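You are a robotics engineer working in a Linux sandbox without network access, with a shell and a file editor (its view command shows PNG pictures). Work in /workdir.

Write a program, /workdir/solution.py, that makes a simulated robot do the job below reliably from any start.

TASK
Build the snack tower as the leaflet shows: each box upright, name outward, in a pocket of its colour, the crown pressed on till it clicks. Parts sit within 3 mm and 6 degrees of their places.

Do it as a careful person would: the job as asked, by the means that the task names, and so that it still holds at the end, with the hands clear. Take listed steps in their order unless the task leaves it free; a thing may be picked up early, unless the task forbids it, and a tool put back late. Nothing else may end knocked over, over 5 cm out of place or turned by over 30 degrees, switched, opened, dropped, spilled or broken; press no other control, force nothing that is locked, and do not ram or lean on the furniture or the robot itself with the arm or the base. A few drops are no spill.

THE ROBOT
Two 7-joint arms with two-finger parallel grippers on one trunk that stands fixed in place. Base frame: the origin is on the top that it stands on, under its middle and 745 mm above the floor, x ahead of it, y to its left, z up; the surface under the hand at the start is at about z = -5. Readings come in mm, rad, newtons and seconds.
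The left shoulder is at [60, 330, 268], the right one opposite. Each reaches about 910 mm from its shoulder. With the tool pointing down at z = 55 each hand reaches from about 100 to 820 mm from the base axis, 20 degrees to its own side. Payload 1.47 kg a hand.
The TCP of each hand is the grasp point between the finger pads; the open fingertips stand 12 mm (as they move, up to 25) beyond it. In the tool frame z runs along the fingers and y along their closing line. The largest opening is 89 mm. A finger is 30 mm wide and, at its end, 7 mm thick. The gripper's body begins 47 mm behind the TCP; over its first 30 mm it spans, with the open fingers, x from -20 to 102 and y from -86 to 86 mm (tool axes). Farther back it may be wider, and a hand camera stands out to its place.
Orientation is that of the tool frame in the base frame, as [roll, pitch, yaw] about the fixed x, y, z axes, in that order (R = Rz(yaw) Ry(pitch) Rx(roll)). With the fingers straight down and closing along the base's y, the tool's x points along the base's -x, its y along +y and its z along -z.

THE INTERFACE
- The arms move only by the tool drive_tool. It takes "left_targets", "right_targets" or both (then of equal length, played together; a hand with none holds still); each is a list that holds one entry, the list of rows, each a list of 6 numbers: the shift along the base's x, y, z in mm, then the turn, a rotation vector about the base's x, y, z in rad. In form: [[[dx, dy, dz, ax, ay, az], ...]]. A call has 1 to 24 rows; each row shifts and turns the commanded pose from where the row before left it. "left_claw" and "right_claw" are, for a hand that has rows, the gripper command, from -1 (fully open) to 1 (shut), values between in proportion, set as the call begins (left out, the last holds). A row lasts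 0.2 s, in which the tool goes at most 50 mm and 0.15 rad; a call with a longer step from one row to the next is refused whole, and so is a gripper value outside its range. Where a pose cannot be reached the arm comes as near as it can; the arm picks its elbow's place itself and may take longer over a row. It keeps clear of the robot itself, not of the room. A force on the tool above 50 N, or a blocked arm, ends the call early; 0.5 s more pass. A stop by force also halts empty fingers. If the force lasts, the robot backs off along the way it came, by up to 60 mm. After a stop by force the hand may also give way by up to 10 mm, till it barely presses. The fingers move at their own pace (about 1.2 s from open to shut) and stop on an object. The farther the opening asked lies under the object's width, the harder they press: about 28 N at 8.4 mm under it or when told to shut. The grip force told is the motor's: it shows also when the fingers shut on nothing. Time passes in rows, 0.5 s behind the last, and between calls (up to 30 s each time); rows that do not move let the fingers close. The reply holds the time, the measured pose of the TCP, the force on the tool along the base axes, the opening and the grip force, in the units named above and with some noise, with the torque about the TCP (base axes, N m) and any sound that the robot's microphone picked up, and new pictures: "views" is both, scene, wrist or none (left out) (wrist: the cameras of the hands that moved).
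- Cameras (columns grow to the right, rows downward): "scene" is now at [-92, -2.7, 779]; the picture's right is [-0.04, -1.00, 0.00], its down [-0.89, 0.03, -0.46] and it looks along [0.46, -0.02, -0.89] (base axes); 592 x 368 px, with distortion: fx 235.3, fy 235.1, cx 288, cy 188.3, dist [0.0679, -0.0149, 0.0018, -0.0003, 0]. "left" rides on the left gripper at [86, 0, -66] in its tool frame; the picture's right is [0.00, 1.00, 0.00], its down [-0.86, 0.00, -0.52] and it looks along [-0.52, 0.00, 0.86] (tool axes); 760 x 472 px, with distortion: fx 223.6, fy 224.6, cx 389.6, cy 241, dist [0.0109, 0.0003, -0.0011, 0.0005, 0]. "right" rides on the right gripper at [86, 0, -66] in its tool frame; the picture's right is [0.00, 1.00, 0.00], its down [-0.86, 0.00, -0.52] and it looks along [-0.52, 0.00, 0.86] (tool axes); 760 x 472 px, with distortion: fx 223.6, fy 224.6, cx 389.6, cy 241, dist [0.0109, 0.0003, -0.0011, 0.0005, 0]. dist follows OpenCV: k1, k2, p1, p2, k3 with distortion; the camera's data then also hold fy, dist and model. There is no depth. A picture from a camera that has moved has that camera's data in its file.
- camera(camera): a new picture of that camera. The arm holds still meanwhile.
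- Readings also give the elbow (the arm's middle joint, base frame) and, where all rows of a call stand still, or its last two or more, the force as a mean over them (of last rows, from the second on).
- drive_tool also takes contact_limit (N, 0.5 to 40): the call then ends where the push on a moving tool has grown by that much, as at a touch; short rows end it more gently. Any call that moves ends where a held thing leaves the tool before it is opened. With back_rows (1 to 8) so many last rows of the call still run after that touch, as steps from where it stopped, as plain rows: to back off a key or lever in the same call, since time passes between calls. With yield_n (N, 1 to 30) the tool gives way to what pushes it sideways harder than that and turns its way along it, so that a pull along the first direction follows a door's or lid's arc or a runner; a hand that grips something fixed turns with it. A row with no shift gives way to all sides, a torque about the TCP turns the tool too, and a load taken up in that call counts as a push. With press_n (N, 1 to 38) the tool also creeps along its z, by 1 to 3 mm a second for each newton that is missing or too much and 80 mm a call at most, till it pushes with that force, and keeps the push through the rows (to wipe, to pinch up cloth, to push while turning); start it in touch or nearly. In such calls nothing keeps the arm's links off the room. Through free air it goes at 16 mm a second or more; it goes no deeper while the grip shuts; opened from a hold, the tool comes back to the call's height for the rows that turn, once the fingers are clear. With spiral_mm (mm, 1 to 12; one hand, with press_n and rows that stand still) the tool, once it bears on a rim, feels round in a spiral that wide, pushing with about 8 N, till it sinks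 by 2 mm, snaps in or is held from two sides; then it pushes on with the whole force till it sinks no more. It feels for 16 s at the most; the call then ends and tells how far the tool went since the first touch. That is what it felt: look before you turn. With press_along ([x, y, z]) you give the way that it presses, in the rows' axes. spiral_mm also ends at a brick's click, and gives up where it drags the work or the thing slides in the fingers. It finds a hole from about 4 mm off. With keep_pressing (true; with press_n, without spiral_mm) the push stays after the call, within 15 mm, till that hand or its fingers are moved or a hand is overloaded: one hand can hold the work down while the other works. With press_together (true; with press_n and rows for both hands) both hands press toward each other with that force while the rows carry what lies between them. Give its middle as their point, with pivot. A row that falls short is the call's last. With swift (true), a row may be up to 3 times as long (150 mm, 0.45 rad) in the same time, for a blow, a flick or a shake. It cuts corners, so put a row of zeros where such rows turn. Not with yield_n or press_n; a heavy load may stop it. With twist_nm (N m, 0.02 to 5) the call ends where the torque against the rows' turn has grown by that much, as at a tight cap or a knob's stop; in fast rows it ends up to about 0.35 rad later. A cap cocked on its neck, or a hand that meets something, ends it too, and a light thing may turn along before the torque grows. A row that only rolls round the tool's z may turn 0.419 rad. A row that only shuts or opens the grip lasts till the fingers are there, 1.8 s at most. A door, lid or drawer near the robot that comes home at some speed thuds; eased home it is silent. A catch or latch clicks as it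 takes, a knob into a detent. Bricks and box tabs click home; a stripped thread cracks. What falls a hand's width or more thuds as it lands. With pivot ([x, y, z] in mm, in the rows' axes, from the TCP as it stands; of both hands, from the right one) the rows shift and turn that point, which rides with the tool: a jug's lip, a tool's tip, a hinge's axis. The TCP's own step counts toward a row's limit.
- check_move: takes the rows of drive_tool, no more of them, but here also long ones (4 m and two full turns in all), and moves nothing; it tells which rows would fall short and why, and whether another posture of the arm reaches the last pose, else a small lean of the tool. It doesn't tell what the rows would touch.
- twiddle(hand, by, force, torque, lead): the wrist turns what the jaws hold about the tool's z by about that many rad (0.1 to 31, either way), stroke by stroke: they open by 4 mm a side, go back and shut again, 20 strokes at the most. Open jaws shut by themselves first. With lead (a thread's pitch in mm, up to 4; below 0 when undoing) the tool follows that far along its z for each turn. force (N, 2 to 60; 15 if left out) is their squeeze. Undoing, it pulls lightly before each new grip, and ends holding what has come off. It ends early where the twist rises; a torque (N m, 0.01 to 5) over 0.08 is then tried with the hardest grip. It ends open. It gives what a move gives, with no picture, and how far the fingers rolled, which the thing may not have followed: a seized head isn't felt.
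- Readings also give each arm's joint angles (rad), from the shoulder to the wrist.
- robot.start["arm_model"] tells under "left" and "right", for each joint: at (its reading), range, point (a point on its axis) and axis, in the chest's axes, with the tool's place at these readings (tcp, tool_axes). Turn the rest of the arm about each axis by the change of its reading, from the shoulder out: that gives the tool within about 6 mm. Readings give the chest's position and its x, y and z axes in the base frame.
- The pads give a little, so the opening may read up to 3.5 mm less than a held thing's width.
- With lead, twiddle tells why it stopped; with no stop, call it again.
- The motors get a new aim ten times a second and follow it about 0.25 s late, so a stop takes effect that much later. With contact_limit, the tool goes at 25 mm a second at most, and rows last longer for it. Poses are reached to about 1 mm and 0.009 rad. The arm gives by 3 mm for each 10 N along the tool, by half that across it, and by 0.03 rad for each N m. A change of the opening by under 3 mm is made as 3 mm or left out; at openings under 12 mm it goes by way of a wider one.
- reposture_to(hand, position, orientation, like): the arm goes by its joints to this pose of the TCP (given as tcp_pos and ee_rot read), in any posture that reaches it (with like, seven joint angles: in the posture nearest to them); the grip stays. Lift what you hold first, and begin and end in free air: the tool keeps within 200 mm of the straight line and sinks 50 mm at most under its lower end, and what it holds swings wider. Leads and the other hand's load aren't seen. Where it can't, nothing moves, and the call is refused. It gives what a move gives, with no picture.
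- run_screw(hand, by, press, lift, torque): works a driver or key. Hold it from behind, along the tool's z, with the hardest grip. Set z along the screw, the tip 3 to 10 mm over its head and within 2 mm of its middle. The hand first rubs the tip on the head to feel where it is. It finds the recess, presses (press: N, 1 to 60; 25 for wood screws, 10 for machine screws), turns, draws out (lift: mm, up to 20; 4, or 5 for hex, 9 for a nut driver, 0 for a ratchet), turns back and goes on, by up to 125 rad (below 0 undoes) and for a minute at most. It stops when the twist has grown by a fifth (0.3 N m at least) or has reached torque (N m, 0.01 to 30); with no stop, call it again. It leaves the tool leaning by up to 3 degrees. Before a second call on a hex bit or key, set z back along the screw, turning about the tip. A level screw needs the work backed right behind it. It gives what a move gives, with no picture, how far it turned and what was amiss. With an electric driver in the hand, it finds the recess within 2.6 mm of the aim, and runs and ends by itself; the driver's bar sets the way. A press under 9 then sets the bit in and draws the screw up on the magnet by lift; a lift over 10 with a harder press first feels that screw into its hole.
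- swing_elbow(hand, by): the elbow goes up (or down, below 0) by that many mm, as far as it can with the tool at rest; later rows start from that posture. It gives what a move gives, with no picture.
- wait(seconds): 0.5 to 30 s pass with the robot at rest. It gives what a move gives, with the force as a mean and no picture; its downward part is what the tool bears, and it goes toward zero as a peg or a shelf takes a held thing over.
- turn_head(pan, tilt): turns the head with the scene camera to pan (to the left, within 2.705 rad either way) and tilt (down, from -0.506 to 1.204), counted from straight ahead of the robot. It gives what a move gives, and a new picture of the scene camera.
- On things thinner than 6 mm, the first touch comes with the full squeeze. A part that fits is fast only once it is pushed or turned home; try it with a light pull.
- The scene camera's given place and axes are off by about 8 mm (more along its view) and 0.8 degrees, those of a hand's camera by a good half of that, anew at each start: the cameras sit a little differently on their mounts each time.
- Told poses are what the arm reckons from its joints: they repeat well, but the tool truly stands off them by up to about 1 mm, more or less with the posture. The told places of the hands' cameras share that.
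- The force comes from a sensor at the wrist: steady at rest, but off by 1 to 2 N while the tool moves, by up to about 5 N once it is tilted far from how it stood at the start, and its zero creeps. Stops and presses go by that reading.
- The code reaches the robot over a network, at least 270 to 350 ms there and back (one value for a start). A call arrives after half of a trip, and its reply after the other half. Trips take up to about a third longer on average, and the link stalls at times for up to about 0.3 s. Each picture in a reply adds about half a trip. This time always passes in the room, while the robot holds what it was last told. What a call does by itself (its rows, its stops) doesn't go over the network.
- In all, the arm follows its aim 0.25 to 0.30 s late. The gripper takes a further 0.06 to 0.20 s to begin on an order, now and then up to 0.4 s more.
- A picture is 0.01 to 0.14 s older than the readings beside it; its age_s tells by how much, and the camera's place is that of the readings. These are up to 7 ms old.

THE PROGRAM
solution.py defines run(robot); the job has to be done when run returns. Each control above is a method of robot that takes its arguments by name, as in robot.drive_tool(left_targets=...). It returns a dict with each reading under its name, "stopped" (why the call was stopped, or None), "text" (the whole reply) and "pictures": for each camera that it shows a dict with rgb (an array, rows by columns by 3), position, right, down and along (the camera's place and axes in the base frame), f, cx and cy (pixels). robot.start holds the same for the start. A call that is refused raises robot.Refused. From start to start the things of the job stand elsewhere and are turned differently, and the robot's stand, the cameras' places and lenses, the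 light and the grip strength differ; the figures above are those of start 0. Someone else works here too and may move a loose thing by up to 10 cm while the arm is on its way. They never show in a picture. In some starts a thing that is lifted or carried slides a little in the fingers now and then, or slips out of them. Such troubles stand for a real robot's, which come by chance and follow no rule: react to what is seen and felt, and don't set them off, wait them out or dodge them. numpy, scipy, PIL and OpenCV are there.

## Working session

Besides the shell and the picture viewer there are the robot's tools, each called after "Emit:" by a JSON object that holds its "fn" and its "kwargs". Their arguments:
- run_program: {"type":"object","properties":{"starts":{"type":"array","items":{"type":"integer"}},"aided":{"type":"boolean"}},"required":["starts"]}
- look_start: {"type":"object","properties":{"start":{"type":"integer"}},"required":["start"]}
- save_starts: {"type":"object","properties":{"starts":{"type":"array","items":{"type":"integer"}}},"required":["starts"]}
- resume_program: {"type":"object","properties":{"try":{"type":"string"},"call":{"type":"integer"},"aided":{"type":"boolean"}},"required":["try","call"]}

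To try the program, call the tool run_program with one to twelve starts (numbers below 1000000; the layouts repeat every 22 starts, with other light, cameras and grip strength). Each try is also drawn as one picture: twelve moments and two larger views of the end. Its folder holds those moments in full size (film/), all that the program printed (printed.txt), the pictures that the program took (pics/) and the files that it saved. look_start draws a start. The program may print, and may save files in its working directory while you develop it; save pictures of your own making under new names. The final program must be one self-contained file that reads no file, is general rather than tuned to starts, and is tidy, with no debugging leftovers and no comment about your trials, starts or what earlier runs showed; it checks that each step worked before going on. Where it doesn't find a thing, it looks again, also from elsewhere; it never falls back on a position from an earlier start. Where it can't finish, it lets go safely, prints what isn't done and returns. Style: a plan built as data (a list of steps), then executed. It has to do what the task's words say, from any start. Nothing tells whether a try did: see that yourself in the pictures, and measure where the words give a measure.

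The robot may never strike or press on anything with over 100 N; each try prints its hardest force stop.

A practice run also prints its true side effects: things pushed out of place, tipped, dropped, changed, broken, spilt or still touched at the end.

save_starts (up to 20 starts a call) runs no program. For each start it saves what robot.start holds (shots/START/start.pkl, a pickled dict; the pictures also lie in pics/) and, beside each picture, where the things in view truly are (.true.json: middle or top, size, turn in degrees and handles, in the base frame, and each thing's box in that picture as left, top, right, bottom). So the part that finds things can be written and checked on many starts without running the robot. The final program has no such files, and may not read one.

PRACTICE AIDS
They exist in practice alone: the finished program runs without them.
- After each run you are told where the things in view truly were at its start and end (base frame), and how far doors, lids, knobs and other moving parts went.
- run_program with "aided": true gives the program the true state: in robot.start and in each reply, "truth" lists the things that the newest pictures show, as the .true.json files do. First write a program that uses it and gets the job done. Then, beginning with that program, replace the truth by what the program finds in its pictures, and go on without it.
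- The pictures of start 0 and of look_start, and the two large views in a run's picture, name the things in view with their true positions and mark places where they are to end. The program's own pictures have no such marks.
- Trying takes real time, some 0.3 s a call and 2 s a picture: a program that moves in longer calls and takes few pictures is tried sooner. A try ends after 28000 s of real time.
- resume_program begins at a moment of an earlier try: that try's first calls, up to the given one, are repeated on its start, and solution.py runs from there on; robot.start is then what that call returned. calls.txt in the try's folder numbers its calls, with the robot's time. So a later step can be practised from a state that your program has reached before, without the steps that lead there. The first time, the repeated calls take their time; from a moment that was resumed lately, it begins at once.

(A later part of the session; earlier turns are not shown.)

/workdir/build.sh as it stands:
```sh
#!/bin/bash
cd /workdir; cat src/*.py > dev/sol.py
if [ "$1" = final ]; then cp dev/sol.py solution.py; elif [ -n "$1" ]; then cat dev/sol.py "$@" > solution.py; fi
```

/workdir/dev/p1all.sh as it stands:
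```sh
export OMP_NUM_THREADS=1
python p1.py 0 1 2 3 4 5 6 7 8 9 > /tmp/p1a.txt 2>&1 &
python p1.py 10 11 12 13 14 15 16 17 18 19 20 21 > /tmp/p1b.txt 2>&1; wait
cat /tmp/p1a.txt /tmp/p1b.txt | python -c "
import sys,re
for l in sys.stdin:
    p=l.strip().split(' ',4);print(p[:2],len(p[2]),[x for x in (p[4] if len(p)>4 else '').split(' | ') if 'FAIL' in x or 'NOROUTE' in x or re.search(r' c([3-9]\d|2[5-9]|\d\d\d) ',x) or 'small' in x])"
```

```bash
cd /workdir/dev && bash p1all.sh 2>&1 | cut -c1-150 | tail -25; cd .. && ./build.sh dev/hook.py
```

```text
['0', '15/0.7/7'] 18 []
['1', '20/0.5/5'] 18 []
['2', '12/0.6/8'] 18 []
['3', '61/0.3/10'] 20 []
['4', '47/8.8/12'] 19 []
['5', '16/0.5/5'] 18 []
['6', '38/0.3/5'] 19 []
['7', '34/0.9/8'] 19 ['yellow  r RELAY c32 w42 g5 lean 30/30 room 9/30']
['8', '17/0.8/5'] 19 []
['9', '64/0.6/17'] 20 []
['10', '20/0.7/12'] 18 []
['11', '10/0.7/15'] 18 []
['12', '38/1.3/16'] 19 []
['13', '17/0.7/16'] 19 []
['14', '15/0.7/8'] 18 []
['15', '9/0.4/9'] 18 []
['16', '16/0.7/9'] 19 []
['17', '12/0.4/6'] 18 []
['18', '15/0.4/10'] 19 []
['19', '11/0.3/9'] 18 []
['20', '23/3.0/16'] 19 ['purple  l RELAY c33 w18 g10 lean 45/45 room 2/30']
['21', '11/0.7/11'] 18 []
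```

Emit:
{"fn": "run_program", "kwargs": {"starts": [66,67,68,69,70,71,72,73,74,75,76,77], "aided": true}}

```text
start 66: the program ran to its end; ended at 1204 s after 555 calls; force stops 0; side effects: none; picture: runs/033_start66/film.png
truly, at the start (base frame, mm): tower base middle [293.0, 7.0, 8.0], turned -77.0 degrees; tower drum middle [428.0, 194.0, 41.0], turned 77.0 degrees; upper tier middle [506.0, -118.0, 34.0], turned -77.0 degrees; wafer snack box middle [213.0, 163.0, 30.0], turned -170.0 degrees; cracker snack box middle [269.0, 173.0, 30.0], turned 111.0 degrees; wafer snack box middle [126.0, 27.0, 30.0], turned -55.0 degrees; cracker snack box middle [169.0, 228.0, 30.0], turned 25.0 degrees; wafer snack box middle [179.0, 298.0, 30.0], turned -112.0 degrees; cracker snack box middle [370.0, 402.0, 30.0], turned 99.0 degrees; wafer snack box middle [459.0, 1.0, 30.0], turned -64.0 degrees; cracker snack box middle [110.0, 81.0, 30.0], turned 32.0 degrees; coconut snack box middle [69.0, 198.0, 24.0], turned -138.0 degrees; coconut snack box middle [253.0, 347.0, 24.0], turned -79.0 degrees; coconut snack box middle [424.0, 342.0, 24.0], turned -135.0 degrees; coconut snack box middle [256.0, 233.0, 24.0], turned 179.0 degrees; large ribbon hoop middle [336.0, -205.0, 12.0], turned -77.0 degrees
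truly, at the end (base frame, mm): tower base middle [293.0, 7.0, 8.0], turned -77.0 degrees; tower drum middle [294.0, 7.0, 55.0], turned -77.0 degrees; upper tier middle [294.0, 7.0, 127.0], turned -76.0 degrees; wafer snack box middle [227.0, -8.0, 44.0], turned -77.0 degrees; cracker snack box middle [330.0, 65.0, 44.0], turned 148.0 degrees; wafer snack box middle [360.0, 23.0, 44.0], turned 103.0 degrees; cracker snack box middle [236.0, 43.0, 44.0], turned -122.0 degrees; wafer snack box middle [278.0, 73.0, 44.0], turned -167.0 degrees; cracker snack box middle [351.0, -28.0, 44.0], turned 58.0 degrees; wafer snack box middle [309.0, -59.0, 44.0], turned 13.0 degrees; cracker snack box middle [257.0, -51.0, 44.0], turned -32.0 degrees; coconut snack box middle [331.0, 15.0, 122.0], turned 104.0 degrees; coconut snack box middle [286.0, 42.0, 122.0], turned -166.0 degrees; coconut snack box middle [303.0, -29.0, 122.0], turned 14.0 degrees; coconut snack box middle [259.0, -2.0, 122.0], turned -76.0 degrees; large ribbon hoop middle [287.0, 6.0, 42.0], turned -77.0 degrees
The tower is built.
END real 1420 cpu 91 sim 1203 calls 555 pics 145

start 67: the program ran to its end; ended at 1065 s after 526 calls; force stops 0; side effects: none; picture: runs/033_start67/film.png
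truly, at the start (base frame, mm): tower base middle [321.0, -371.0, 6.0], turned -89.0 degrees; tower drum middle [500.0, 43.0, 39.0], turned 19.0 degrees; upper tier middle [507.0, -568.0, 32.0], turned -83.0 degrees; wafer snack box middle [374.0, -224.0, 29.0], turned 47.0 degrees; cracker snack box middle [283.0, -79.0, 29.0], turned 32.0 degrees; wafer snack box middle [333.0, -146.0, 29.0], turned 179.0 degrees; cracker snack box middle [312.0, -201.0, 29.0], turned -24.0 degrees; wafer snack box middle [485.0, -248.0, 29.0], turned -102.0 degrees; cracker snack box middle [193.0, -134.0, 29.0], turned -124.0 degrees; wafer snack box middle [551.0, -365.0, 29.0], turned 1.0 degrees; cracker snack box middle [500.0, -33.0, 29.0], turned 175.0 degrees; coconut snack box middle [270.0, -19.0, 22.0], turned 118.0 degrees; coconut snack box middle [225.0, -241.0, 22.0], turned -22.0 degrees; coconut snack box middle [457.0, -184.0, 22.0], turned 46.0 degrees; coconut snack box middle [368.0, -91.0, 22.0], turned -135.0 degrees; large ribbon hoop middle [157.0, -613.0, 10.0], turned 109.0 degrees
truly, at the end (base frame, mm): tower base middle [321.0, -371.0, 6.0], turned -89.0 degrees; tower drum middle [321.0, -371.0, 53.0], turned 91.0 degrees; upper tier middle [321.0, -371.0, 125.0], turned 0.0 degrees; wafer snack box middle [322.0, -439.0, 43.0], turned 0.0 degrees; cracker snack box middle [369.0, -322.0, 43.0], turned 136.0 degrees; wafer snack box middle [320.0, -303.0, 43.0], turned -180.0 degrees; cracker snack box middle [272.0, -323.0, 43.0], turned -134.0 degrees; wafer snack box middle [389.0, -369.0, 43.0], turned 91.0 degrees; cracker snack box middle [274.0, -419.0, 43.0], turned -44.0 degrees; wafer snack box middle [252.0, -371.0, 43.0], turned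 -89.0 degrees; cracker snack box middle [369.0, -419.0, 43.0], turned 45.0 degrees; coconut snack box middle [358.0, -371.0, 120.0], turned 90.0 degrees; coconut snack box middle [284.0, -371.0, 120.0], turned -90.0 degrees; coconut snack box middle [322.0, -408.0, 120.0], turned 0.0 degrees; coconut snack box middle [322.0, -334.0, 120.0], turned -180.0 degrees; large ribbon hoop middle [321.0, -365.0, 40.0], turned -179.0 degrees
fit small hoop: the small hoop slipped out of the hand x1
The tower is built.
END real 1273 cpu 91 sim 1064 calls 526 pics 145

start 68: the program ran to its end; ended at 1152 s after 545 calls; force stops 0; side effects: none; picture: runs/033_start68/film.png
truly, at the start (base frame, mm): tower base middle [390.0, -300.0, 8.0], turned 108.0 degrees; tower drum middle [352.0, 26.0, 41.0], turned -148.0 degrees; upper tier middle [504.0, -502.0, 34.0], turned -109.0 degrees; wafer snack box middle [310.0, -139.0, 31.0], turned -44.0 degrees; cracker snack box middle [184.0, -266.0, 31.0], turned 57.0 degrees; wafer snack box middle [497.0, -137.0, 31.0], turned -12.0 degrees; cracker snack box middle [187.0, -170.0, 31.0], turned -164.0 degrees; wafer snack box middle [274.0, -83.0, 31.0], turned 108.0 degrees; cracker snack box middle [513.0, -28.0, 31.0], turned 68.0 degrees; wafer snack box middle [559.0, -247.0, 31.0], turned 51.0 degrees; cracker snack box middle [123.0, 2.0, 31.0], turned -18.0 degrees; coconut snack box middle [200.0, -35.0, 24.0], turned 146.0 degrees; coconut snack box middle [522.0, 51.0, 24.0], turned 144.0 degrees; coconut snack box middle [364.0, -99.0, 24.0], turned -128.0 degrees; coconut snack box middle [549.0, -164.0, 24.0], turned -81.0 degrees; large ribbon hoop middle [157.0, -530.0, 12.0],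 turned 125.0 degrees
truly, at the end (base frame, mm): tower base middle [390.0, -300.0, 8.0], turned 108.0 degrees; tower drum middle [390.0, -300.0, 55.0], turned 18.0 degrees; upper tier middle [390.0, -300.0, 127.0], turned -160.0 degrees; wafer snack box middle [325.0, -320.0, 45.0], turned -72.0 degrees; cracker snack box middle [330.0, -269.0, 45.0], turned -117.0 degrees; wafer snack box middle [411.0, -364.0, 45.0], turned 18.0 degrees; cracker snack box middle [421.0, -238.0, 45.0], turned 153.0 degrees; wafer snack box middle [368.0, -235.0, 45.0], turned -162.0 degrees; cracker snack box middle [359.0, -360.0, 45.0], turned -27.0 degrees; wafer snack box middle [455.0, -278.0, 45.0], turned 108.0 degrees; cracker snack box middle [450.0, -331.0, 45.0], turned 63.0 degrees; coconut snack box middle [403.0, -334.0, 122.0], turned 20.0 degrees; coconut snack box middle [356.0, -312.0, 122.0], turned -70.0 degrees; coconut snack box middle [425.0, -288.0, 122.0], turned 110.0 degrees; coconut snack box middle [379.0, -265.0, 122.0], turned -160.0 degrees; large ribbon hoop middle [385.0, -299.0, 42.0], turned -72.0 degrees
fit small hoop: the small hoop stands otherwise than it did x1
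The tower is built.
END real 1413 cpu 87 sim 1151 calls 545 pics 147

start 69: the program ran to its end; ended at 1202 s after 548 calls; force stops 0; side effects: none; picture: runs/033_start69/film.png
truly, at the start (base frame, mm): tower base middle [273.0, -114.0, 13.0], turned -100.0 degrees; tower drum middle [448.0, -119.0, 46.0], turned -143.0 degrees; upper tier middle [486.0, -310.0, 39.0], turned -90.0 degrees; wafer snack box middle [346.0, 82.0, 35.0], turned -92.0 degrees; cracker snack box middle [236.0, 95.0, 35.0], turned 113.0 degrees; wafer snack box middle [277.0, 162.0, 35.0], turned -61.0 degrees; cracker snack box middle [492.0, 213.0, 35.0], turned 101.0 degrees; wafer snack box middle [345.0, 169.0, 35.0], turned -45.0 degrees; cracker snack box middle [294.0, 34.0, 35.0], turned -31.0 degrees; wafer snack box middle [411.0, -194.0, 35.0], turned -90.0 degrees; cracker snack box middle [479.0, -5.0, 35.0], turned 58.0 degrees; coconut snack box middle [315.0, 263.0, 29.0], turned -154.0 degrees; coconut snack box middle [179.0, 131.0, 29.0], turned 164.0 degrees; coconut snack box middle [242.0, 263.0, 29.0], turned 30.0 degrees; coconut snack box middle [431.0, 197.0, 29.0], turned -99.0 degrees; large ribbon hoop middle [260.0, -328.0, 17.0], turned -93.0 degrees
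truly, at the end (base frame, mm): tower base middle [273.0, -114.0, 13.0], turned -100.0 degrees; tower drum middle [273.0, -114.0, 60.0], turned -10.0 degrees; upper tier middle [273.0, -114.0, 132.0], turned -101.0 degrees; wafer snack box middle [206.0, -103.0, 49.0], turned -100.0 degrees; cracker snack box middle [329.0, -75.0, 49.0], turned 125.0 degrees; wafer snack box middle [340.0, -126.0, 49.0], turned 80.0 degrees; cracker snack box middle [234.0, -59.0, 49.0], turned -145.0 degrees; wafer snack box middle [261.0, -181.0, 49.0], turned -10.0 degrees; cracker snack box middle [312.0, -171.0, 49.0], turned 35.0 degrees; wafer snack box middle [285.0, -48.0, 49.0], turned 170.0 degrees; cracker snack box middle [217.0, -153.0, 49.0], turned -55.0 degrees; coconut snack box middle [280.0, -79.0, 127.0], turned 169.0 degrees; coconut snack box middle [310.0, -121.0, 127.0], turned 80.0 degrees; coconut snack box middle [267.0, -150.0, 127.0], turned -11.0 degrees; coconut snack box middle [237.0, -108.0, 127.0], turned -101.0 degrees; large ribbon hoop middle [267.0, -113.0, 47.0], turned -99.0 degrees
The tower is built.
END real 1395 cpu 91 sim 1201 calls 548 pics 147

start 70: the program ran to its end; ended at 1223 s after 566 calls; force stops 0; side effects: none; picture: runs/033_start70/film.png
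truly, at the start (base frame, mm): tower base middle [304.0, -349.0, 11.0], turned -92.0 degrees; tower drum middle [480.0, -218.0, 43.0], turned -1.0 degrees; upper tier middle [541.0, -512.0, 36.0], turned -84.0 degrees; wafer snack box middle [464.0, -374.0, 33.0], turned 6.0 degrees; cracker snack box middle [117.0, -107.0, 33.0], turned 71.0 degrees; wafer snack box middle [483.0, -37.0, 33.0], turned 9.0 degrees; cracker snack box middle [181.0, -156.0, 33.0], turned 0.0 degrees; wafer snack box middle [519.0, -340.0, 33.0], turned 111.0 degrees; cracker snack box middle [126.0, -215.0, 33.0], turned 65.0 degrees; wafer snack box middle [68.0, -58.0, 33.0], turned 109.0 degrees; cracker snack box middle [251.0, -224.0, 33.0], turned -171.0 degrees; coconut snack box middle [445.0, -136.0, 26.0], turned -69.0 degrees; coconut snack box middle [34.0, -236.0, 26.0], turned 40.0 degrees; coconut snack box middle [386.0, -221.0, 26.0], turned -16.0 degrees; coconut snack box middle [323.0, -18.0, 26.0], turned -147.0 degrees; large ribbon hoop middle [281.0, -554.0, 14.0], turned -94.0 degrees
truly, at the end (base frame, mm): tower base middle [304.0, -349.0, 11.0], turned -92.0 degrees; tower drum middle [304.0, -349.0, 57.0], turned -3.0 degrees; upper tier middle [304.0, -349.0, 129.0], turned 176.0 degrees; wafer snack box middle [302.0, -418.0, 47.0], turned -2.0 degrees; cracker snack box middle [351.0, -399.0, 47.0], turned 43.0 degrees; wafer snack box middle [372.0, -352.0, 47.0], turned 88.0 degrees; cracker snack box middle [257.0, -300.0, 47.0], turned -137.0 degrees; wafer snack box middle [236.0, -347.0, 47.0], turned -92.0 degrees; cracker snack box middle [255.0, -396.0, 47.0], turned -47.0 degrees; wafer snack box middle [306.0, -282.0, 47.0], turned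 178.0 degrees; cracker snack box middle [353.0, -303.0, 47.0], turned 133.0 degrees; coconut snack box middle [302.0, -386.0, 124.0], turned -4.0 degrees; coconut snack box middle [307.0, -313.0, 124.0], turned 176.0 degrees; coconut snack box middle [267.0, -346.0, 124.0], turned -94.0 degrees; coconut snack box middle [341.0, -352.0, 124.0], turned 86.0 degrees; large ribbon hoop middle [303.0, -357.0, 44.0], turned -2.0 degrees
fit purple box: right hand would fall short: row 3, 4 (row 3: the arm  x1 | fit small hoop: the small hoop stands otherwise than it did x1
The tower is built.
END real 1503 cpu 138 sim 1223 calls 565 pics 148

start 71: the program ran to its end; ended at 1324 s after 635 calls; force stops 0; side effects: none; picture: runs/033_start71/film.png
truly, at the start (base frame, mm): tower base middle [326.0, -403.0, 5.0], turned 5.0 degrees; tower drum middle [466.0, -353.0, 38.0], turned 178.0 degrees; upper tier middle [541.0, -558.0, 31.0], turned -84.0 degrees; cracker snack box middle [544.0, -44.0, 28.0], turned -35.0 degrees; wafer snack box middle [532.0, -290.0, 28.0], turned -31.0 degrees; cracker snack box middle [154.0, -67.0, 28.0], turned 129.0 degrees; wafer snack box middle [332.0, -87.0, 28.0], turned 76.0 degrees; cracker snack box middle [168.0, -244.0, 28.0], turned 127.0 degrees; wafer snack box middle [274.0, -80.0, 28.0], turned 26.0 degrees; cracker snack box middle [471.0, -193.0, 28.0], turned 15.0 degrees; coconut snack box middle [285.0, -256.0, 21.0], turned 114.0 degrees; coconut snack box middle [382.0, -203.0, 21.0], turned 46.0 degrees; coconut snack box middle [471.0, -258.0, 21.0], turned 97.0 degrees; coconut snack box middle [112.0, -169.0, 21.0], turned -45.0 degrees; large ribbon hoop middle [314.0, -610.0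, 9.0], turned -82.0 degrees; small ribbon hoop middle [526.0, -707.0, 5.0], turned -78.0 degrees
truly, at the end (base frame, mm): tower base middle [326.0, -404.0, 5.0], turned 5.0 degrees; tower drum middle [326.0, -403.0, 52.0], turned -174.0 degrees; upper tier middle [327.0, -403.0, 124.0], turned -174.0 degrees; wafer snack box middle [258.0, -410.0, 42.0], turned -84.0 degrees; cracker snack box middle [379.0, -446.0, 42.0], turned 50.0 degrees; wafer snack box middle [332.0, -471.0, 42.0], turned 5.0 degrees; cracker snack box middle [274.0, -359.0, 42.0], turned -130.0 degrees; wafer snack box middle [319.0, -336.0, 42.0], turned -174.0 degrees; cracker snack box middle [284.0, -456.0, 42.0], turned -40.0 degrees; wafer snack box middle [394.0, -397.0, 42.0], turned 96.0 degrees; cracker snack box middle [369.0, -350.0, 42.0], turned 140.0 degrees; coconut snack box middle [363.0, -399.0, 119.0], turned 96.0 degrees; coconut snack box middle [323.0, -367.0, 119.0], turned -174.0 degrees; coconut snack box middle [331.0, -440.0, 119.0], turned 7.0 degrees; coconut snack box middle [290.0, -408.0, 119.0], turned -84.0 degrees; large ribbon hoop middle [319.0, -402.0, 39.0], turned -85.0 degrees
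fit yellow box: the yellow box slipped out of the hand x1 | fit yellow box: the yellow box does not go down x1 | fit small hoop: the small hoop stands otherwise than it did x1
The tower is built.
END real 1541 cpu 107 sim 1323 calls 635 pics 173

start 72: the program ran to its end; ended at 1268 s after 564 calls; force stops 0; side effects: none; picture: runs/033_start72/film.png
truly, at the start (base frame, mm): tower base middle [326.0, -225.0, 14.0], turned -85.0 degrees; tower drum middle [426.0, -63.0, 46.0], turned 81.0 degrees; upper tier middle [383.0, -398.0, 40.0], turned -175.0 degrees; wafer snack box middle [189.0, -174.0, 36.0], turned 164.0 degrees; cracker snack box middle [474.0, 122.0, 36.0], turned 84.0 degrees; wafer snack box middle [181.0, -232.0, 36.0], turned 16.0 degrees; cracker snack box middle [490.0, -300.0, 36.0], turned 59.0 degrees; wafer snack box middle [113.0, -175.0, 36.0], turned 45.0 degrees; cracker snack box middle [342.0, -73.0, 36.0], turned 26.0 degrees; wafer snack box middle [250.0, -49.0, 36.0], turned 36.0 degrees; cracker snack box middle [472.0, -217.0, 36.0], turned 27.0 degrees; coconut snack box middle [110.0, -16.0, 30.0], turned 167.0 degrees; coconut snack box middle [206.0, 72.0, 30.0], turned 48.0 degrees; coconut snack box middle [367.0, 118.0, 30.0], turned -179.0 degrees; coconut snack box middle [333.0, 2.0, 30.0], turned -134.0 degrees; large ribbon hoop middle [212.0, -446.0, 18.0], turned 3.0 degrees
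truly, at the end (base frame, mm): tower base middle [326.0, -225.0, 14.0], turned -85.0 degrees; tower drum middle [326.0, -224.0, 60.0], turned 95.0 degrees; upper tier middle [327.0, -224.0, 133.0], turned -83.0 degrees; wafer snack box middle [394.0, -218.0, 50.0], turned 95.0 degrees; cracker snack box middle [370.0, -173.0, 50.0], turned 140.0 degrees; wafer snack box middle [259.0, -230.0, 50.0], turned -85.0 degrees; cracker snack box middle [378.0, -269.0, 50.0], turned 50.0 degrees; wafer snack box middle [321.0, -156.0, 50.0], turned -175.0 degrees; cracker snack box middle [274.0, -181.0, 50.0], turned -129.0 degrees; wafer snack box middle [332.0, -292.0, 50.0], turned 5.0 degrees; cracker snack box middle [283.0, -276.0, 50.0], turned -41.0 degrees; coconut snack box middle [323.0, -188.0, 128.0], turned -173.0 degrees; coconut snack box middle [290.0, -229.0, 128.0], turned -83.0 degrees; coconut snack box middle [331.0, -261.0, 128.0], turned 7.0 degrees; coconut snack box middle [363.0, -220.0, 128.0], turned 97.0 degrees; large ribbon hoop middle [321.0, -226.0, 48.0], turned -86.0 degrees
The tower is built.
END real 1522 cpu 111 sim 1267 calls 564 pics 152

start 73: the program ran to its end; ended at 1490 s after 660 calls; force stops 0; side effects: none; picture: runs/033_start73/film.png
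truly, at the start (base frame, mm): tower base middle [225.0, -392.0, 11.0], turned -102.0 degrees; tower drum middle [404.0, -271.0, 43.0], turned -134.0 degrees; upper tier middle [387.0, -548.0, 36.0], turned -108.0 degrees; wafer snack box middle [41.0, -250.0, 33.0], turned -172.0 degrees; cracker snack box middle [497.0, -58.0, 33.0], turned 51.0 degrees; wafer snack box middle [440.0, -161.0, 33.0], turned -116.0 degrees; cracker snack box middle [403.0, -355.0, 33.0], turned 83.0 degrees; wafer snack box middle [402.0, -437.0, 33.0], turned 43.0 degrees; cracker snack box middle [505.0, -125.0, 33.0], turned 86.0 degrees; wafer snack box middle [254.0, -74.0, 33.0], turned 170.0 degrees; cracker snack box middle [124.0, -235.0, 33.0], turned -60.0 degrees; coconut snack box middle [306.0, -270.0, 26.0], turned 173.0 degrees; coconut snack box middle [234.0, -228.0, 26.0], turned -103.0 degrees; coconut snack box middle [270.0, -126.0, 26.0], turned -131.0 degrees; coconut snack box middle [172.0, -102.0, 26.0], turned 82.0 degrees; small ribbon hoop middle [348.0, -720.0, 10.0], turned -74.0 degrees
truly, at the end (base frame, mm): tower base middle [255.0, -342.0, 11.0], turned -94.0 degrees; tower drum middle [256.0, -342.0, 57.0], turned 87.0 degrees; upper tier middle [256.0, -342.0, 129.0], turned -4.0 degrees; wafer snack box middle [187.0, -337.0, 47.0], turned -94.0 degrees; cracker snack box middle [306.0, -298.0, 47.0], turned 131.0 degrees; wafer snack box middle [324.0, -346.0, 47.0], turned 86.0 degrees; cracker snack box middle [205.0, -387.0, 47.0], turned -49.0 degrees; wafer snack box middle [251.0, -410.0, 47.0], turned -4.0 degrees; cracker snack box middle [300.0, -393.0, 47.0], turned 41.0 degrees; wafer snack box middle [260.0, -274.0,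 47.0], turned 176.0 degrees; cracker snack box middle [210.0, -291.0, 47.0], turned -139.0 degrees; coconut snack box middle [293.0, -344.0, 124.0], turned 86.0 degrees; coconut snack box middle [219.0, -339.0, 124.0], turned -94.0 degrees; coconut snack box middle [259.0, -305.0, 124.0], turned 176.0 degrees; coconut snack box middle [254.0, -379.0, 124.0], turned -4.0 degrees; large ribbon hoop middle [256.0, -350.0, 44.0], turned -4.0 degrees
fit large hoop: the base is no longer where it was x1 | fit large hoop: the large hoop slipped out of the hand x2 | fit purple box: no hand can get at the part x1
The tower is built.
END real 1730 cpu 148 sim 1489 calls 659 pics 174

start 74: the program ran to its end; ended at 1415 s after 631 calls; force stops 0; side effects: none; picture: runs/033_start74/film.png
truly, at the start (base frame, mm): tower base middle [273.0, -227.0, 7.0], turned -102.0 degrees; tower drum middle [421.0, 80.0, 40.0], turned 52.0 degrees; upper tier middle [430.0, -446.0, 33.0], turned -99.0 degrees; wafer snack box middle [142.0, -58.0, 30.0], turned 124.0 degrees; cracker snack box middle [495.0, 105.0, 30.0], turned -106.0 degrees; wafer snack box middle [153.0, -128.0, 30.0], turned 107.0 degrees; cracker snack box middle [125.0, 14.0, 30.0], turned -173.0 degrees; wafer snack box middle [431.0, -312.0, 30.0], turned -148.0 degrees; cracker snack box middle [412.0, -201.0, 30.0], turned 60.0 degrees; wafer snack box middle [423.0, -33.0, 30.0], turned 53.0 degrees; cracker snack box middle [220.0, -77.0, 30.0], turned 37.0 degrees; coconut snack box middle [265.0, 9.0, 23.0], turned 67.0 degrees; coconut snack box middle [219.0, 42.0, 23.0], turned 55.0 degrees; coconut snack box middle [416.0, -108.0, 23.0], turned 43.0 degrees; coconut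 snack box middle [202.0, 186.0, 23.0], turned -127.0 degrees; large ribbon hoop middle [209.0, -453.0, 11.0], turned -98.0 degrees
truly, at the end (base frame, mm): tower base middle [273.0, -227.0, 7.0], turned -102.0 degrees; tower drum middle [273.0, -227.0, 54.0], turned 168.0 degrees; upper tier middle [273.0, -228.0, 126.0], turned -104.0 degrees; wafer snack box middle [207.0, -212.0, 44.0], turned -102.0 degrees; cracker snack box middle [330.0, -190.0, 44.0], turned 123.0 degrees; wafer snack box middle [287.0, -160.0, 44.0], turned 168.0 degrees; cracker snack box middle [309.0, -285.0, 44.0], turned 33.0 degrees; wafer snack box middle [340.0, -241.0, 44.0], turned 77.0 degrees; cracker snack box middle [216.0, -263.0, 44.0], turned -57.0 degrees; wafer snack box middle [258.0, -294.0, 44.0], turned -12.0 degrees; cracker snack box middle [236.0, -170.0, 44.0], turned -147.0 degrees; coconut snack box middle [238.0, -219.0, 121.0], turned -104.0 degrees; coconut snack box middle [282.0, -192.0, 121.0], turned 166.0 degrees; coconut snack box middle [265.0, -263.0, 121.0], turned -14.0 degrees; coconut snack box middle [309.0, -237.0, 121.0], turned 76.0 degrees; large ribbon hoop middle [272.0, -233.0, 41.0], turned -12.0 degrees
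fit purple box: the purple box slipped out of the hand x1
The tower is built.
END real 1686 cpu 141 sim 1414 calls 630 pics 160

start 75: the program ran to its end; ended at 1288 s after 590 calls; force stops 0; side effects: none; picture: runs/033_start75/film.png
truly, at the start (base frame, mm): tower base middle [267.0, -334.0, 14.0], turned -5.0 degrees; tower drum middle [462.0, -348.0, 47.0], turned -175.0 degrees; upper tier middle [445.0, -539.0, 40.0], turned -94.0 degrees; wafer snack box middle [373.0, -39.0, 36.0], turned 138.0 degrees; cracker snack box middle [465.0, -119.0, 36.0], turned -31.0 degrees; wafer snack box middle [289.0, -34.0, 36.0], turned -9.0 degrees; cracker snack box middle [138.0, 18.0, 36.0], turned 153.0 degrees; wafer snack box middle [261.0, -86.0, 36.0], turned 107.0 degrees; cracker snack box middle [150.0, -157.0, 36.0], turned 55.0 degrees; wafer snack box middle [487.0, -188.0, 36.0], turned 166.0 degrees; cracker snack box middle [458.0, -56.0, 36.0], turned -114.0 degrees; coconut snack box middle [135.0, -222.0, 30.0], turned -125.0 degrees; coconut snack box middle [295.0, 30.0, 30.0], turned 44.0 degrees; coconut snack box middle [68.0, -109.0, 30.0], turned -132.0 degrees; coconut snack box middle [483.0, -266.0, 30.0], turned -6.0 degrees; large ribbon hoop middle [49.0, -520.0, 18.0], turned 179.0 degrees
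truly, at the end (base frame, mm): tower base middle [282.0, -333.0, 14.0], turned -5.0 degrees; tower drum middle [283.0, -333.0, 61.0], turned 85.0 degrees; upper tier middle [283.0, -333.0, 133.0], turned -6.0 degrees; wafer snack box middle [350.0, -339.0, 50.0], turned 85.0 degrees; cracker snack box middle [325.0, -385.0, 50.0], turned 40.0 degrees; wafer snack box middle [276.0, -402.0, 50.0], turned -6.0 degrees; cracker snack box middle [238.0, -281.0, 50.0], turned -141.0 degrees; wafer snack box middle [289.0, -265.0, 50.0], turned 175.0 degrees; cracker snack box middle [230.0, -377.0, 50.0], turned -51.0 degrees; wafer snack box middle [215.0, -327.0, 50.0], turned -95.0 degrees; cracker snack box middle [335.0, -290.0, 50.0], turned 129.0 degrees; coconut snack box middle [247.0, -329.0, 128.0], turned -96.0 degrees; coconut snack box middle [280.0, -370.0, 128.0], turned -6.0 degrees; coconut snack box middle [287.0, -297.0, 128.0], turned 174.0 degrees; coconut snack box middle [320.0, -337.0, 128.0], turned 84.0 degrees; large ribbon hoop middle [282.0, -338.0, 48.0], turned -6.0 degrees
fit large hoop: the large hoop stands otherwise than it did x1
The tower is built.
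END real 1558 cpu 142 sim 1287 calls 590 pics 154

start 76: the program ran to its end; ended at 1189 s after 589 calls; force stops 0; side effects: none; picture: runs/033_start76/film.png
truly, at the start (base frame, mm): tower base middle [232.0, -294.0, 11.0], turned -106.0 degrees; tower drum middle [429.0, -232.0, 44.0], turned -109.0 degrees; upper tier middle [313.0, -536.0, 37.0], turned 75.0 degrees; wafer snack box middle [297.0, -76.0, 33.0], turned 11.0 degrees; cracker snack box middle [238.0, -116.0, 33.0], turned -164.0 degrees; wafer snack box middle [10.0, -236.0, 33.0], turned 85.0 degrees; cracker snack box middle [293.0, -172.0, 33.0], turned -127.0 degrees; wafer snack box middle [156.0, -25.0, 33.0], turned 177.0 degrees; cracker snack box middle [145.0, -91.0, 33.0], turned 50.0 degrees; wafer snack box middle [281.0, 14.0, 33.0], turned 10.0 degrees; cracker snack box middle [409.0, -310.0, 33.0], turned 109.0 degrees; coconut snack box middle [135.0, 64.0, 27.0], turned -131.0 degrees; coconut snack box middle [56.0, -168.0, 27.0], turned -9.0 degrees; coconut snack box middle [353.0, -181.0, 27.0], turned -160.0 degrees; coconut snack box middle [440.0, -130.0, 27.0], turned -44.0 degrees; large ribbon hoop middle [98.0, -497.0, 15.0], turned -104.0 degrees
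truly, at the end (base frame, mm): tower base middle [275.0, -297.0, 11.0], turned -106.0 degrees; tower drum middle [275.0, -297.0, 58.0], turned -16.0 degrees; upper tier middle [275.0, -297.0, 130.0], turned 73.0 degrees; wafer snack box middle [294.0, -232.0, 47.0], turned 164.0 degrees; cracker snack box middle [242.0, -238.0, 47.0], turned -151.0 degrees; wafer snack box middle [257.0, -363.0, 47.0], turned -16.0 degrees; cracker snack box middle [215.0, -330.0, 47.0], turned -61.0 degrees; wafer snack box middle [210.0, -279.0, 47.0], turned -106.0 degrees; cracker snack box middle [335.0, -264.0, 47.0], turned 119.0 degrees; wafer snack box middle [340.0, -316.0, 47.0], turned 74.0 degrees; cracker snack box middle [309.0, -357.0, 47.0], turned 29.0 degrees; coconut snack box middle [240.0, -286.0, 125.0], turned -107.0 degrees; coconut snack box middle [310.0, -308.0, 125.0], turned 73.0 degrees; coconut snack box middle [287.0, -262.0, 125.0], turned 163.0 degrees; coconut snack box middle [264.0, -333.0, 125.0], turned -19.0 degrees; large ribbon hoop middle [274.0, -303.0, 45.0], turned -16.0 degrees
fit purple box: the left arm does not take the posture asked x1
The tower is built.
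END real 1448 cpu 97 sim 1188 calls 586 pics 151

start 77: the program ran to its end; ended at 1317 s after 593 calls; force stops 0; side effects: none; picture: runs/033_start77/film.png
truly, at the start (base frame, mm): tower base middle [334.0, -9.0, 7.0], turned -79.0 degrees; tower drum middle [274.0, 124.0, 40.0], turned 104.0 degrees; upper tier middle [525.0, -149.0, 33.0], turned -76.0 degrees; wafer snack box middle [300.0, 213.0, 30.0], turned -39.0 degrees; cracker snack box middle [66.0, 110.0, 30.0], turned 37.0 degrees; wafer snack box middle [345.0, 351.0, 30.0], turned -156.0 degrees; cracker snack box middle [203.0, -95.0, 30.0], turned 101.0 degrees; wafer snack box middle [515.0, 29.0, 30.0], turned 69.0 degrees; cracker snack box middle [161.0, 10.0, 30.0], turned -88.0 degrees; wafer snack box middle [303.0, 283.0, 30.0], turned 35.0 degrees; cracker snack box middle [382.0, 443.0, 30.0], turned 123.0 degrees; coconut snack box middle [225.0, 241.0, 23.0], turned 16.0 degrees; coconut snack box middle [365.0, 139.0, 23.0], turned -65.0 degrees; coconut snack box middle [228.0, 369.0, 23.0], turned 34.0 degrees; coconut snack box middle [249.0, 193.0, 23.0], turned 115.0 degrees; large ribbon hoop middle [337.0, -221.0, 11.0], turned -83.0 degrees
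truly, at the end (base frame, mm): tower base middle [330.0, -3.0, 7.0], turned -80.0 degrees; tower drum middle [330.0, -3.0, 54.0], turned 101.0 degrees; upper tier middle [331.0, -3.0, 126.0], turned 11.0 degrees; wafer snack box middle [396.0, 8.0, 44.0], turned 100.0 degrees; cracker snack box middle [369.0, 53.0, 44.0], turned 146.0 degrees; wafer snack box middle [318.0, 64.0, 44.0], turned -170.0 degrees; cracker snack box middle [386.0, -42.0, 44.0], turned 55.0 degrees; wafer snack box middle [264.0, -16.0, 44.0], turned -80.0 degrees; cracker snack box middle [291.0, -58.0, 44.0], turned -35.0 degrees; wafer snack box middle [343.0, -69.0, 44.0], turned 10.0 degrees; cracker snack box middle [275.0, 35.0, 44.0], turned -125.0 degrees; coconut snack box middle [295.0, -11.0, 121.0], turned -79.0 degrees; coconut snack box middle [367.0, 3.0, 121.0], turned 101.0 degrees; coconut snack box middle [324.0, 32.0, 121.0], turned -169.0 degrees; coconut snack box middle [338.0, -40.0, 121.0], turned 11.0 degrees; large ribbon hoop middle [325.0, -5.0, 41.0], turned -80.0 degrees
fit crown: a part is no longer where it was x1
The tower is built.
END real 1555 cpu 92 sim 1316 calls 593 pics 153
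```

```bash
cd /workdir; cd dev; export OMP_NUM_THREADS=1; cat fin.py | head -30; cat err.py | head -30; python err.py 033 | cut -c1-200; python fin.py 033
```

```text
# close-ups of the finished towers: fin.py RUN
from d import *
ims=[]
for d in sorted(glob.glob(f'/workdir/runs/{sys.argv[1]}_start*'),key=lambda d:int(d.split('start')[-1])):
    R=Run(d.split('/')[-1]);sc=R.scene(None);b=sc.the('base').pose
    N=[n for n in range(len(R.V)) if R.V[n]['by']=='view_from'][-3:];c=b[:3,3]+135*Z
    V=sorted([R.view(n) for n in N],key=lambda v:(v.eye[:3,3]-c)@b[:3,1])
    for v in V[:int(sys.argv[2]) if sys.argv[2:] else 1]:
        w=unit(v.eye[:3,3]-c);ex=unit(np.cross(Z,w));ey=np.cross(w,ex)
        im=ortho(v,c-95*ey,ex,ey,140,215,1.9,0);cv2.putText(im,d.split('start')[-1],(3,14),0,.5,(0,0,255),1);ims.append(im)
mont(ims,'/tmp/a.png',cols=6 if len(ims)>8 else 4,flip=False)
# my base / tier estimate minus truth through a run
from d import *
np.set_printoptions(precision=1)
for d in sorted(glob.glob(f'/workdir/runs/{sys.argv[1]}*')):
    R=Run(d.split('/')[-1]);o=[];last=None
    for n in range(22,len(R.V)):
        st=R.V[n]['state']
        if st['done']==last or st['done'] not in(3,5,6,8,9,11,13):continue
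        T={x['name']:truepose(x) for x in R.V[n]['truth']}
        if 'tower base' not in T:continue
        last=st['done'];r=[]
        for i,nm in ((0,'tower base'),(1,'upper tier'))[:1+(last>8)]:
            if nm in T:e=xyzw(st['things'][i]['pose'])-xyzw(T[nm]);e[3]=(e[3]+45)%90-45;r.append(' '.join('%.1f'%x for x in e[:4]))
        o.append(f'{last}:'+' / '.join(r))
    print(d.split('_')[-1],' | '.join(o))
start66 3:0.6 0.3 0.3 0.2 | 5:0.5 0.8 0.3 0.1 | 6:0.4 0.3 0.1 0.1 | 8:0.1 0.2 0.2 0.1 | 9:0.1 -0.1 0.1 0.1 / -0.8 -1.0 -0.3 -0.1 | 11:0.0 0.2 0.1 0.0 / -0.3 -0.1 -1.0 0.4 | 13:0.0 0.2 0.8 0.0 / -0.2 0
start67 3:0.1 0.3 0.3 -0.4 | 5:-0.2 0.2 0.6 -0.3 | 6:0.1 0.3 0.2 -0.3 | 8:0.1 0.2 0.1 -0.3 | 9:0.0 0.5 0.7 -0.3 / 0.0 -0.3 0.2 -0.1 | 11:0.2 0.1 -0.2 -0.3 / 0.4 -0.7 -1.3 -0.8 | 13:0.0 0.2 0.2 -0.3 / 
start68 3:-0.7 -0.6 -0.3 -0.1 | 5:-0.9 -0.2 -0.5 0.1 | 6:-0.7 -0.3 -0.4 0.0 | 8:-0.7 -0.4 -0.7 0.0 | 9:-0.7 -0.3 -0.6 0.0 / -0.1 -0.6 -0.8 -0.4 | 11:-0.8 -0.5 -0.5 0.0 / -0.3 -1.0 -1.5 -0.2 | 13:-0.5 
start69 3:-0.1 0.0 0.4 -0.1 | 5:0.1 -0.4 0.2 -0.1 | 6:-0.1 -0.1 0.0 -0.1 | 8:0.0 -0.3 0.2 -0.1 | 9:0.1 -0.3 0.2 0.0 / 0.2 -0.3 -0.4 -0.5 | 11:0.1 -0.4 0.2 0.0 / 0.7 0.1 -1.1 0.2 | 13:0.0 -0.1 0.0 -0.1
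start70 3:-0.3 0.0 0.5 0.2 | 5:-0.2 -0.3 0.7 0.2 | 6:-0.3 -0.2 0.3 0.3 | 8:-0.4 -0.2 0.5 0.3 | 9:-0.3 -0.1 0.4 0.3 / 0.2 0.2 0.0 0.4 | 11:-0.4 -0.1 0.5 0.3 / -1.1 0.4 -1.2 -0.5 | 13:-0.4 0.0 0.6 0.2 /
start71 3:-0.9 0.3 0.1 0.2 | 5:-0.2 0.7 0.3 0.5 | 6:-0.4 1.1 0.2 0.6 | 8:-0.5 0.9 -0.1 0.6 | 9:-0.3 0.9 -0.2 0.8 / -0.7 -0.3 -0.5 0.5 | 11:-0.6 1.1 0.1 0.6 / -0.9 0.2 -0.9 0.1 | 13:-0.4 1.2 0.1 0.6 / 
start72 3:-0.4 1.1 -0.9 -0.2 | 5:-0.3 1.3 -1.0 -0.1 | 6:-0.2 0.7 -0.7 -0.2 | 8:-0.1 0.9 -0.7 -0.3 | 9:0.2 0.7 -0.5 -0.2 / 0.1 -0.1 -0.7 -0.5 | 11:0.1 0.9 -0.4 -0.3 / 0.5 0.6 -1.7 -0.7 | 13:-0.1 0.8 -0
start73 3:0.6 0.4 0.5 0.3 | 5:0.7 1.0 0.6 0.2 | 6:0.7 0.5 0.4 0.2 | 8:1.1 0.7 0.3 0.2 | 9:1.2 0.5 0.7 0.1 / -0.1 0.0 -0.1 0.5 | 11:1.0 0.7 0.6 0.1 / -0.1 0.4 0.0 0.2 | 13:1.3 0.6 0.8 0.1 / 0.7 0.6 0.2
start74 3:-0.6 -0.1 0.6 -0.5 | 5:-0.4 -0.3 -0.3 -0.3 | 6:0.0 -0.2 0.1 -0.3 | 8:0.1 0.0 -0.3 -0.3 | 9:-0.1 0.1 0.0 -0.4 / 0.3 0.3 -0.3 -0.2 | 11:-0.1 -0.1 0.0 -0.4 / 0.5 0.0 -0.7 -0.7 | 13:0.2 0.2 0.3 
start75 3:0.0 -0.3 -0.3 -0.4 | 5:0.4 0.0 -0.2 -0.4 | 6:0.1 -0.1 -0.4 -0.4 | 8:0.2 -0.1 -0.2 -0.3 | 9:0.1 -0.3 -0.3 -0.3 / -0.7 -0.3 -0.6 -0.3 | 11:0.4 0.1 -0.5 -0.4 / 0.1 0.6 -1.4 -0.3 | 13:0.5 0.1 -0
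start76 3:1.1 -0.9 -0.2 0.2 | 5:0.9 -1.1 0.9 0.1 | 6:0.9 -0.5 0.4 0.1 | 8:0.7 -0.3 0.4 0.0 | 9:1.3 -0.6 0.6 0.0 / 0.7 0.2 -0.1 0.3 | 11:1.1 -0.3 0.2 0.1 / 1.0 0.1 -1.0 0.1 | 13:1.0 -0.3 0.3 0.0 / 0.9 
start77 3:0.0 0.4 -0.3 0.3 | 5:-0.1 0.5 -0.2 0.4 | 6:-0.1 0.7 0.2 0.3 | 8:0.0 0.6 0.1 0.3 | 9:0.2 0.4 -0.6 0.4 / 0.2 0.5 -0.6 0.3 | 11:-0.1 0.7 0.1 0.3 / -0.4 0.6 -0.5 -0.5 | 13:-0.1 0.8 0.2 0.3 / 0.9
```

View /tmp/a.png

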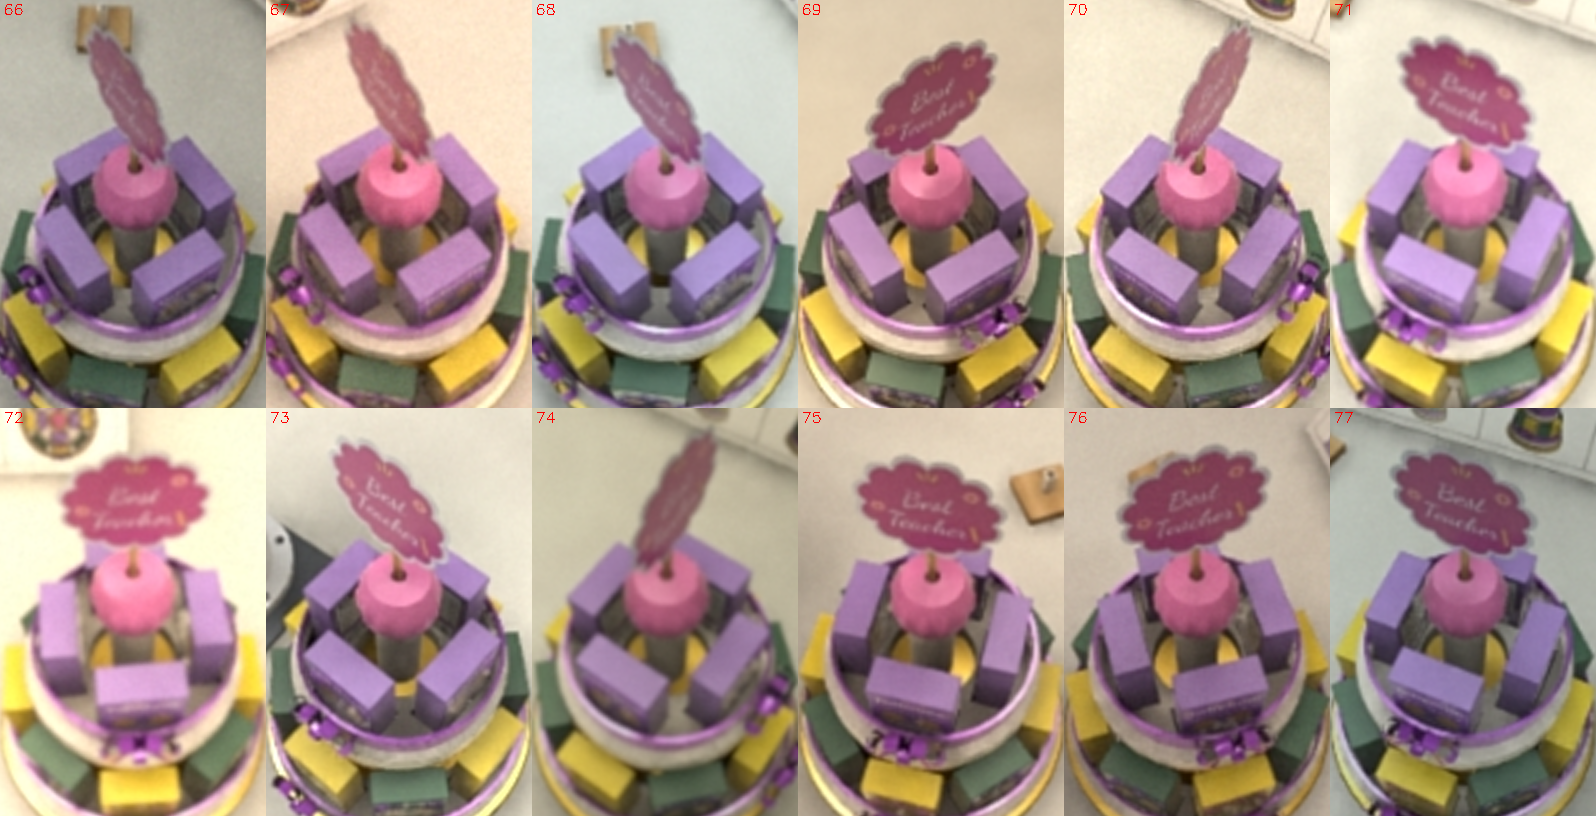

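```bash
cd /workdir && sed -n '/STEP.*fit large hoop/,/STEP.*fit tier/p' runs/033_start73/trace.txt | cut -c1-165 | head -50; grep -B3 -A8 "no hand" runs/033_start73/trace.txt | cut -c1-165
```

```text
STEP call 286 t651 fit large hoop
MOVE call 286 t651 large hoop right 0 c6 w52 g0 lean 0/0 [  98.  -613.7   -6.1] [ 267.7 -409.5   25.4]
   track large hoop [75] OK m1.42 q0.76 s0.96 w3683 n163 [-0.1  0.2 -1.4  0.   0.   1. ]
   track large hoop [76] OK m1.64 q1.17 s0.94 w3868 n105 [ 0.2  0.2 -0.  -0.  -0.  -1. ]
   feel (5,) False [-0.4  1.  -0.2  0.1 -0.  -0.1] [-0.2  0.   0.1]
   held gap 52.4 F 23.2 [-0.6  0.   0.3  0.   0.   0. ]
   track large hoop [77] OK m1.37 q1.01 s0.76 w4126 n111 [ -9.2   3.9  21.3   0.1 -12.1   2.7]
   track base [77] LOST m-0.29 q-0.67 s0.11 w7703 n735 [ 0.3 -1.3 -0.  -0.   0.  -0.5]
!! fit large hoop: the base is no longer where it was
   track large hoop [78] OK m1.56 q1.13 s0.88 w4076 n110 [ 0.1 -0.2  0.1 -0.1 -1.5 -0.1]
   feel (5,) False [-0.8  0.2 -0.6 -0.4 -0.1  0.2] [ 0.   0.3 -0.3]
   track large hoop [79] OK m1.60 q1.16 s0.91 w3925 n110 [ 0.8 -0.1  0.5  0.  -0.9 -0.1]
   feel (2, 4) True [-1.3 -0.8  4.1  0.1 -0.  -0.2] [0.1 0.5 1.1]
   track large hoop [80] OK m1.54 q0.92 s0.98 w4421 n233 [-1.   0.3  0.2  0.   0.   0. ]
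   track base [81, 82] LOST m-0.13 q-0.56 s0.21 w27464 n1973 [-0.7 -0.8  1.3  0.   0.   0.9]
   track base [81, 82] OK m1.47 q0.89 s0.93 w25723 n1819 [ 1.6 -1.8  0.   0.   0.   1.7]
MOVE call 321 t723 large hoop right 0 c10 w52 g0 lean 0/0 [  96.8 -614.1   -4.9] [ 256.  -341.2   25.1]
   track large hoop [86] OK m1.45 q0.83 s0.95 w3618 n163 [-0.   0.1 -0.4 -0.   0.  -1. ]
   track large hoop [87] OK m1.62 q1.19 s0.90 w4032 n105 [ 0.2  0.1 -0.1  0.   0.   0. ]
   feel (5,) False [-0.2  0.3 -0.3 -0.  -0.2 -0. ] [-0.1  0.   0.1]
   held gap 52.0 F 25.2 [0.1 0.  0.2 0.  0.  0. ]
   call 330 drive_tool stopped in row 6 (right hand): the held thing left the tool; the commanded pose is now the measured one None
!! fit large hoop: the large hoop slipped out of the hand
MOVE call 338 t768 large hoop right 0 c9 w52 g3 lean 15/15 [  64.3 -610.5   -5.1] [ 256.  -341.2   25.1]
   track large hoop [91] OK m1.57 q0.96 s0.99 w3503 n234 [-0.1 -0.3 -0.1  0.   0.   0. ]
   track large hoop [92] OK m1.54 q1.06 s0.90 w3822 n154 [ 0.5  0.3 -0.5  0.   0.   0. ]
   feel (5,) False [-1.  -0.5 -0.1  0.1 -0.   0.2] [0.1 0.  0. ]
   held gap 49.2 F 16.4 [0.4 0.  0.1 0.  0.  0. ]
   call 348 reposture_to stopped (right hand): the held thing left the tool; the commanded pose is now the measured one None
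   POSTURE 348 [-0.71, -0.75, -0.03, 2.77, 0.19, 1.29, -2.31] [-1.15, -0.7, -0.07, 2.79, 0.18, 1.18, -2.14]
!! fit large hoop: the large hoop slipped out of the hand
MOVE call 355 t817 large hoop right 0 c20 w52 g3 lean 39/0 [ 238.  -431.7   49.1] [ 256.  -341.2   25.1]
   track large hoop [96] OK m1.75 q1.04 s1.13 w5184 n224 [ 0.3  0.  -0.1 -0.2  0.1 -0.1]
   track large hoop [97] OK m1.71 q1.20 s0.99 w5270 n142 [ 0.2  0.1 -0.4 -0.2 -0.4 -0.9]
   feel (5,) False [-0.2 -1.  -0.1  0.1 -0.1 -0.5] [ 0.4 -0.2 -0.2]
   held gap 49.6 F 16.1 [0.7 0.  0.7 0.  0.  0. ]
   track large hoop [98] OK m1.32 q0.58 s0.97 w3679 n100 [ 0.6  0.8  0.1 -0.  -0.3  0.5]
   track base [98] OK m1.56 q0.95 s0.99 w8103 n747 [-0.1  0.1 -0.5 -0.  -0.   0. ]
   feel (5,) False [-0.2 -0.7 -0.1 -0.2 -0.1  0.1] [-0.2  0.   0.1]
   track large hoop [99] OK m1.18 q0.31 s1.00 w3944 n100 [ 0.3 -0.2  0.   0.1 -0.3 -0.1]
   track base [99] OK m1.56 q1.01 s0.95 w7422 n673 [-0.1  0.   0.1  0.   0.  -0. ]
   feel (1.2, 3) False [ 0.3 -0.2 -0.4  0.2  0.1  0.2] [-0.1  0.2 -0.1]
   feel (2, 3) False [ 0.2 -0.4  0.2 -0.6 -0.   0.2] [-0.2  0.1  0. ]
   track large hoop [100] OK m1.39 q0.48 s1.10 w2896 n60 [ 0.2 -0.   0.5  0.  -0.3 -0. ]
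   feel (2, 4) True [-0.1 -0.7  5.8  0.1  0.1 -0.2] [-0.3  0.1  0.6]
   track base [101] OK m1.57 q0.98 s0.98 w7160 n710 [ 0.   0.  -0.2 -0.   0.   0. ]
STEP call 377 t868 centre large hoop
   track base [102, 103, 104] OK m1.42 q0.84 s0.91 w39205 n3337 [-0.  -0.   0.3 -0.   0.  -0. ]
   track large hoop [102, 103, 104] OK m1.41 q0.84 s0.90 w2791 n198 [ 1.6 -0.2 -0.2 -0.3 -0.2 -0. ] off [ 0.1 -1.6  0.2  0.2  0.3  0. ]
STEP call 384 t887 fit tier
   track purple box [113] OK m2.08 q1.40 s1.30 w1074 n24 [-0.9  0.   0.1  0.  -0.8  0. ]
   feel (2, 4) True [ 0.5 -0.5  4.2  0.3  0.3  0.2] [-0.1  0.4  0.6]
   track purple box [114] OK m2.01 q1.39 s1.23 w1063 n86 [-1.4  0.4 -1.   0.   0.  -0.5]
!! fit purple box: no hand can get at the part
MOVE call 434 t1022 purple box left 180 c2 w42 g1 lean 0/0 [ 270.2 -125.3   -4.7] [ 257.5 -305.1   93.6]
   track purple box [117] OK m1.95 q1.13 s1.27 w1003 n115 [ 0.  -0.1 -0.7  0.  -0.   0.1]
   track purple box [118] OK m1.95 q1.30 s1.17 w1280 n115 [ 0.5  0.5  0.7  0.   0.  -0.1]
   feel (5,) False [-0.1 -0.6 -0.3 -0.   0.  -0.4] [-0.3  0.   0.4]
   held gap 41.2 F 10.4 [-0.2  0.  -0.2  0.   0.   0. ]
   track purple box [119] OK m1.94 q1.24 s1.19 w1170 n55 [-0.2  0.  -0.2 -0.  -0.6  0. ]
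   track tier [119] OK m1.91 q1.89 s1.13 w4199 n237 [-0.8 -0.1  0.   0.   0.   0. ] off [ 0.1  0.4 -0.5  0.   0.   1.3]
   feel (5,) False [ 0.1 -0.4 -1.3 -0.2  0.2 -0.2] [-0.3  0.   0.2]
```

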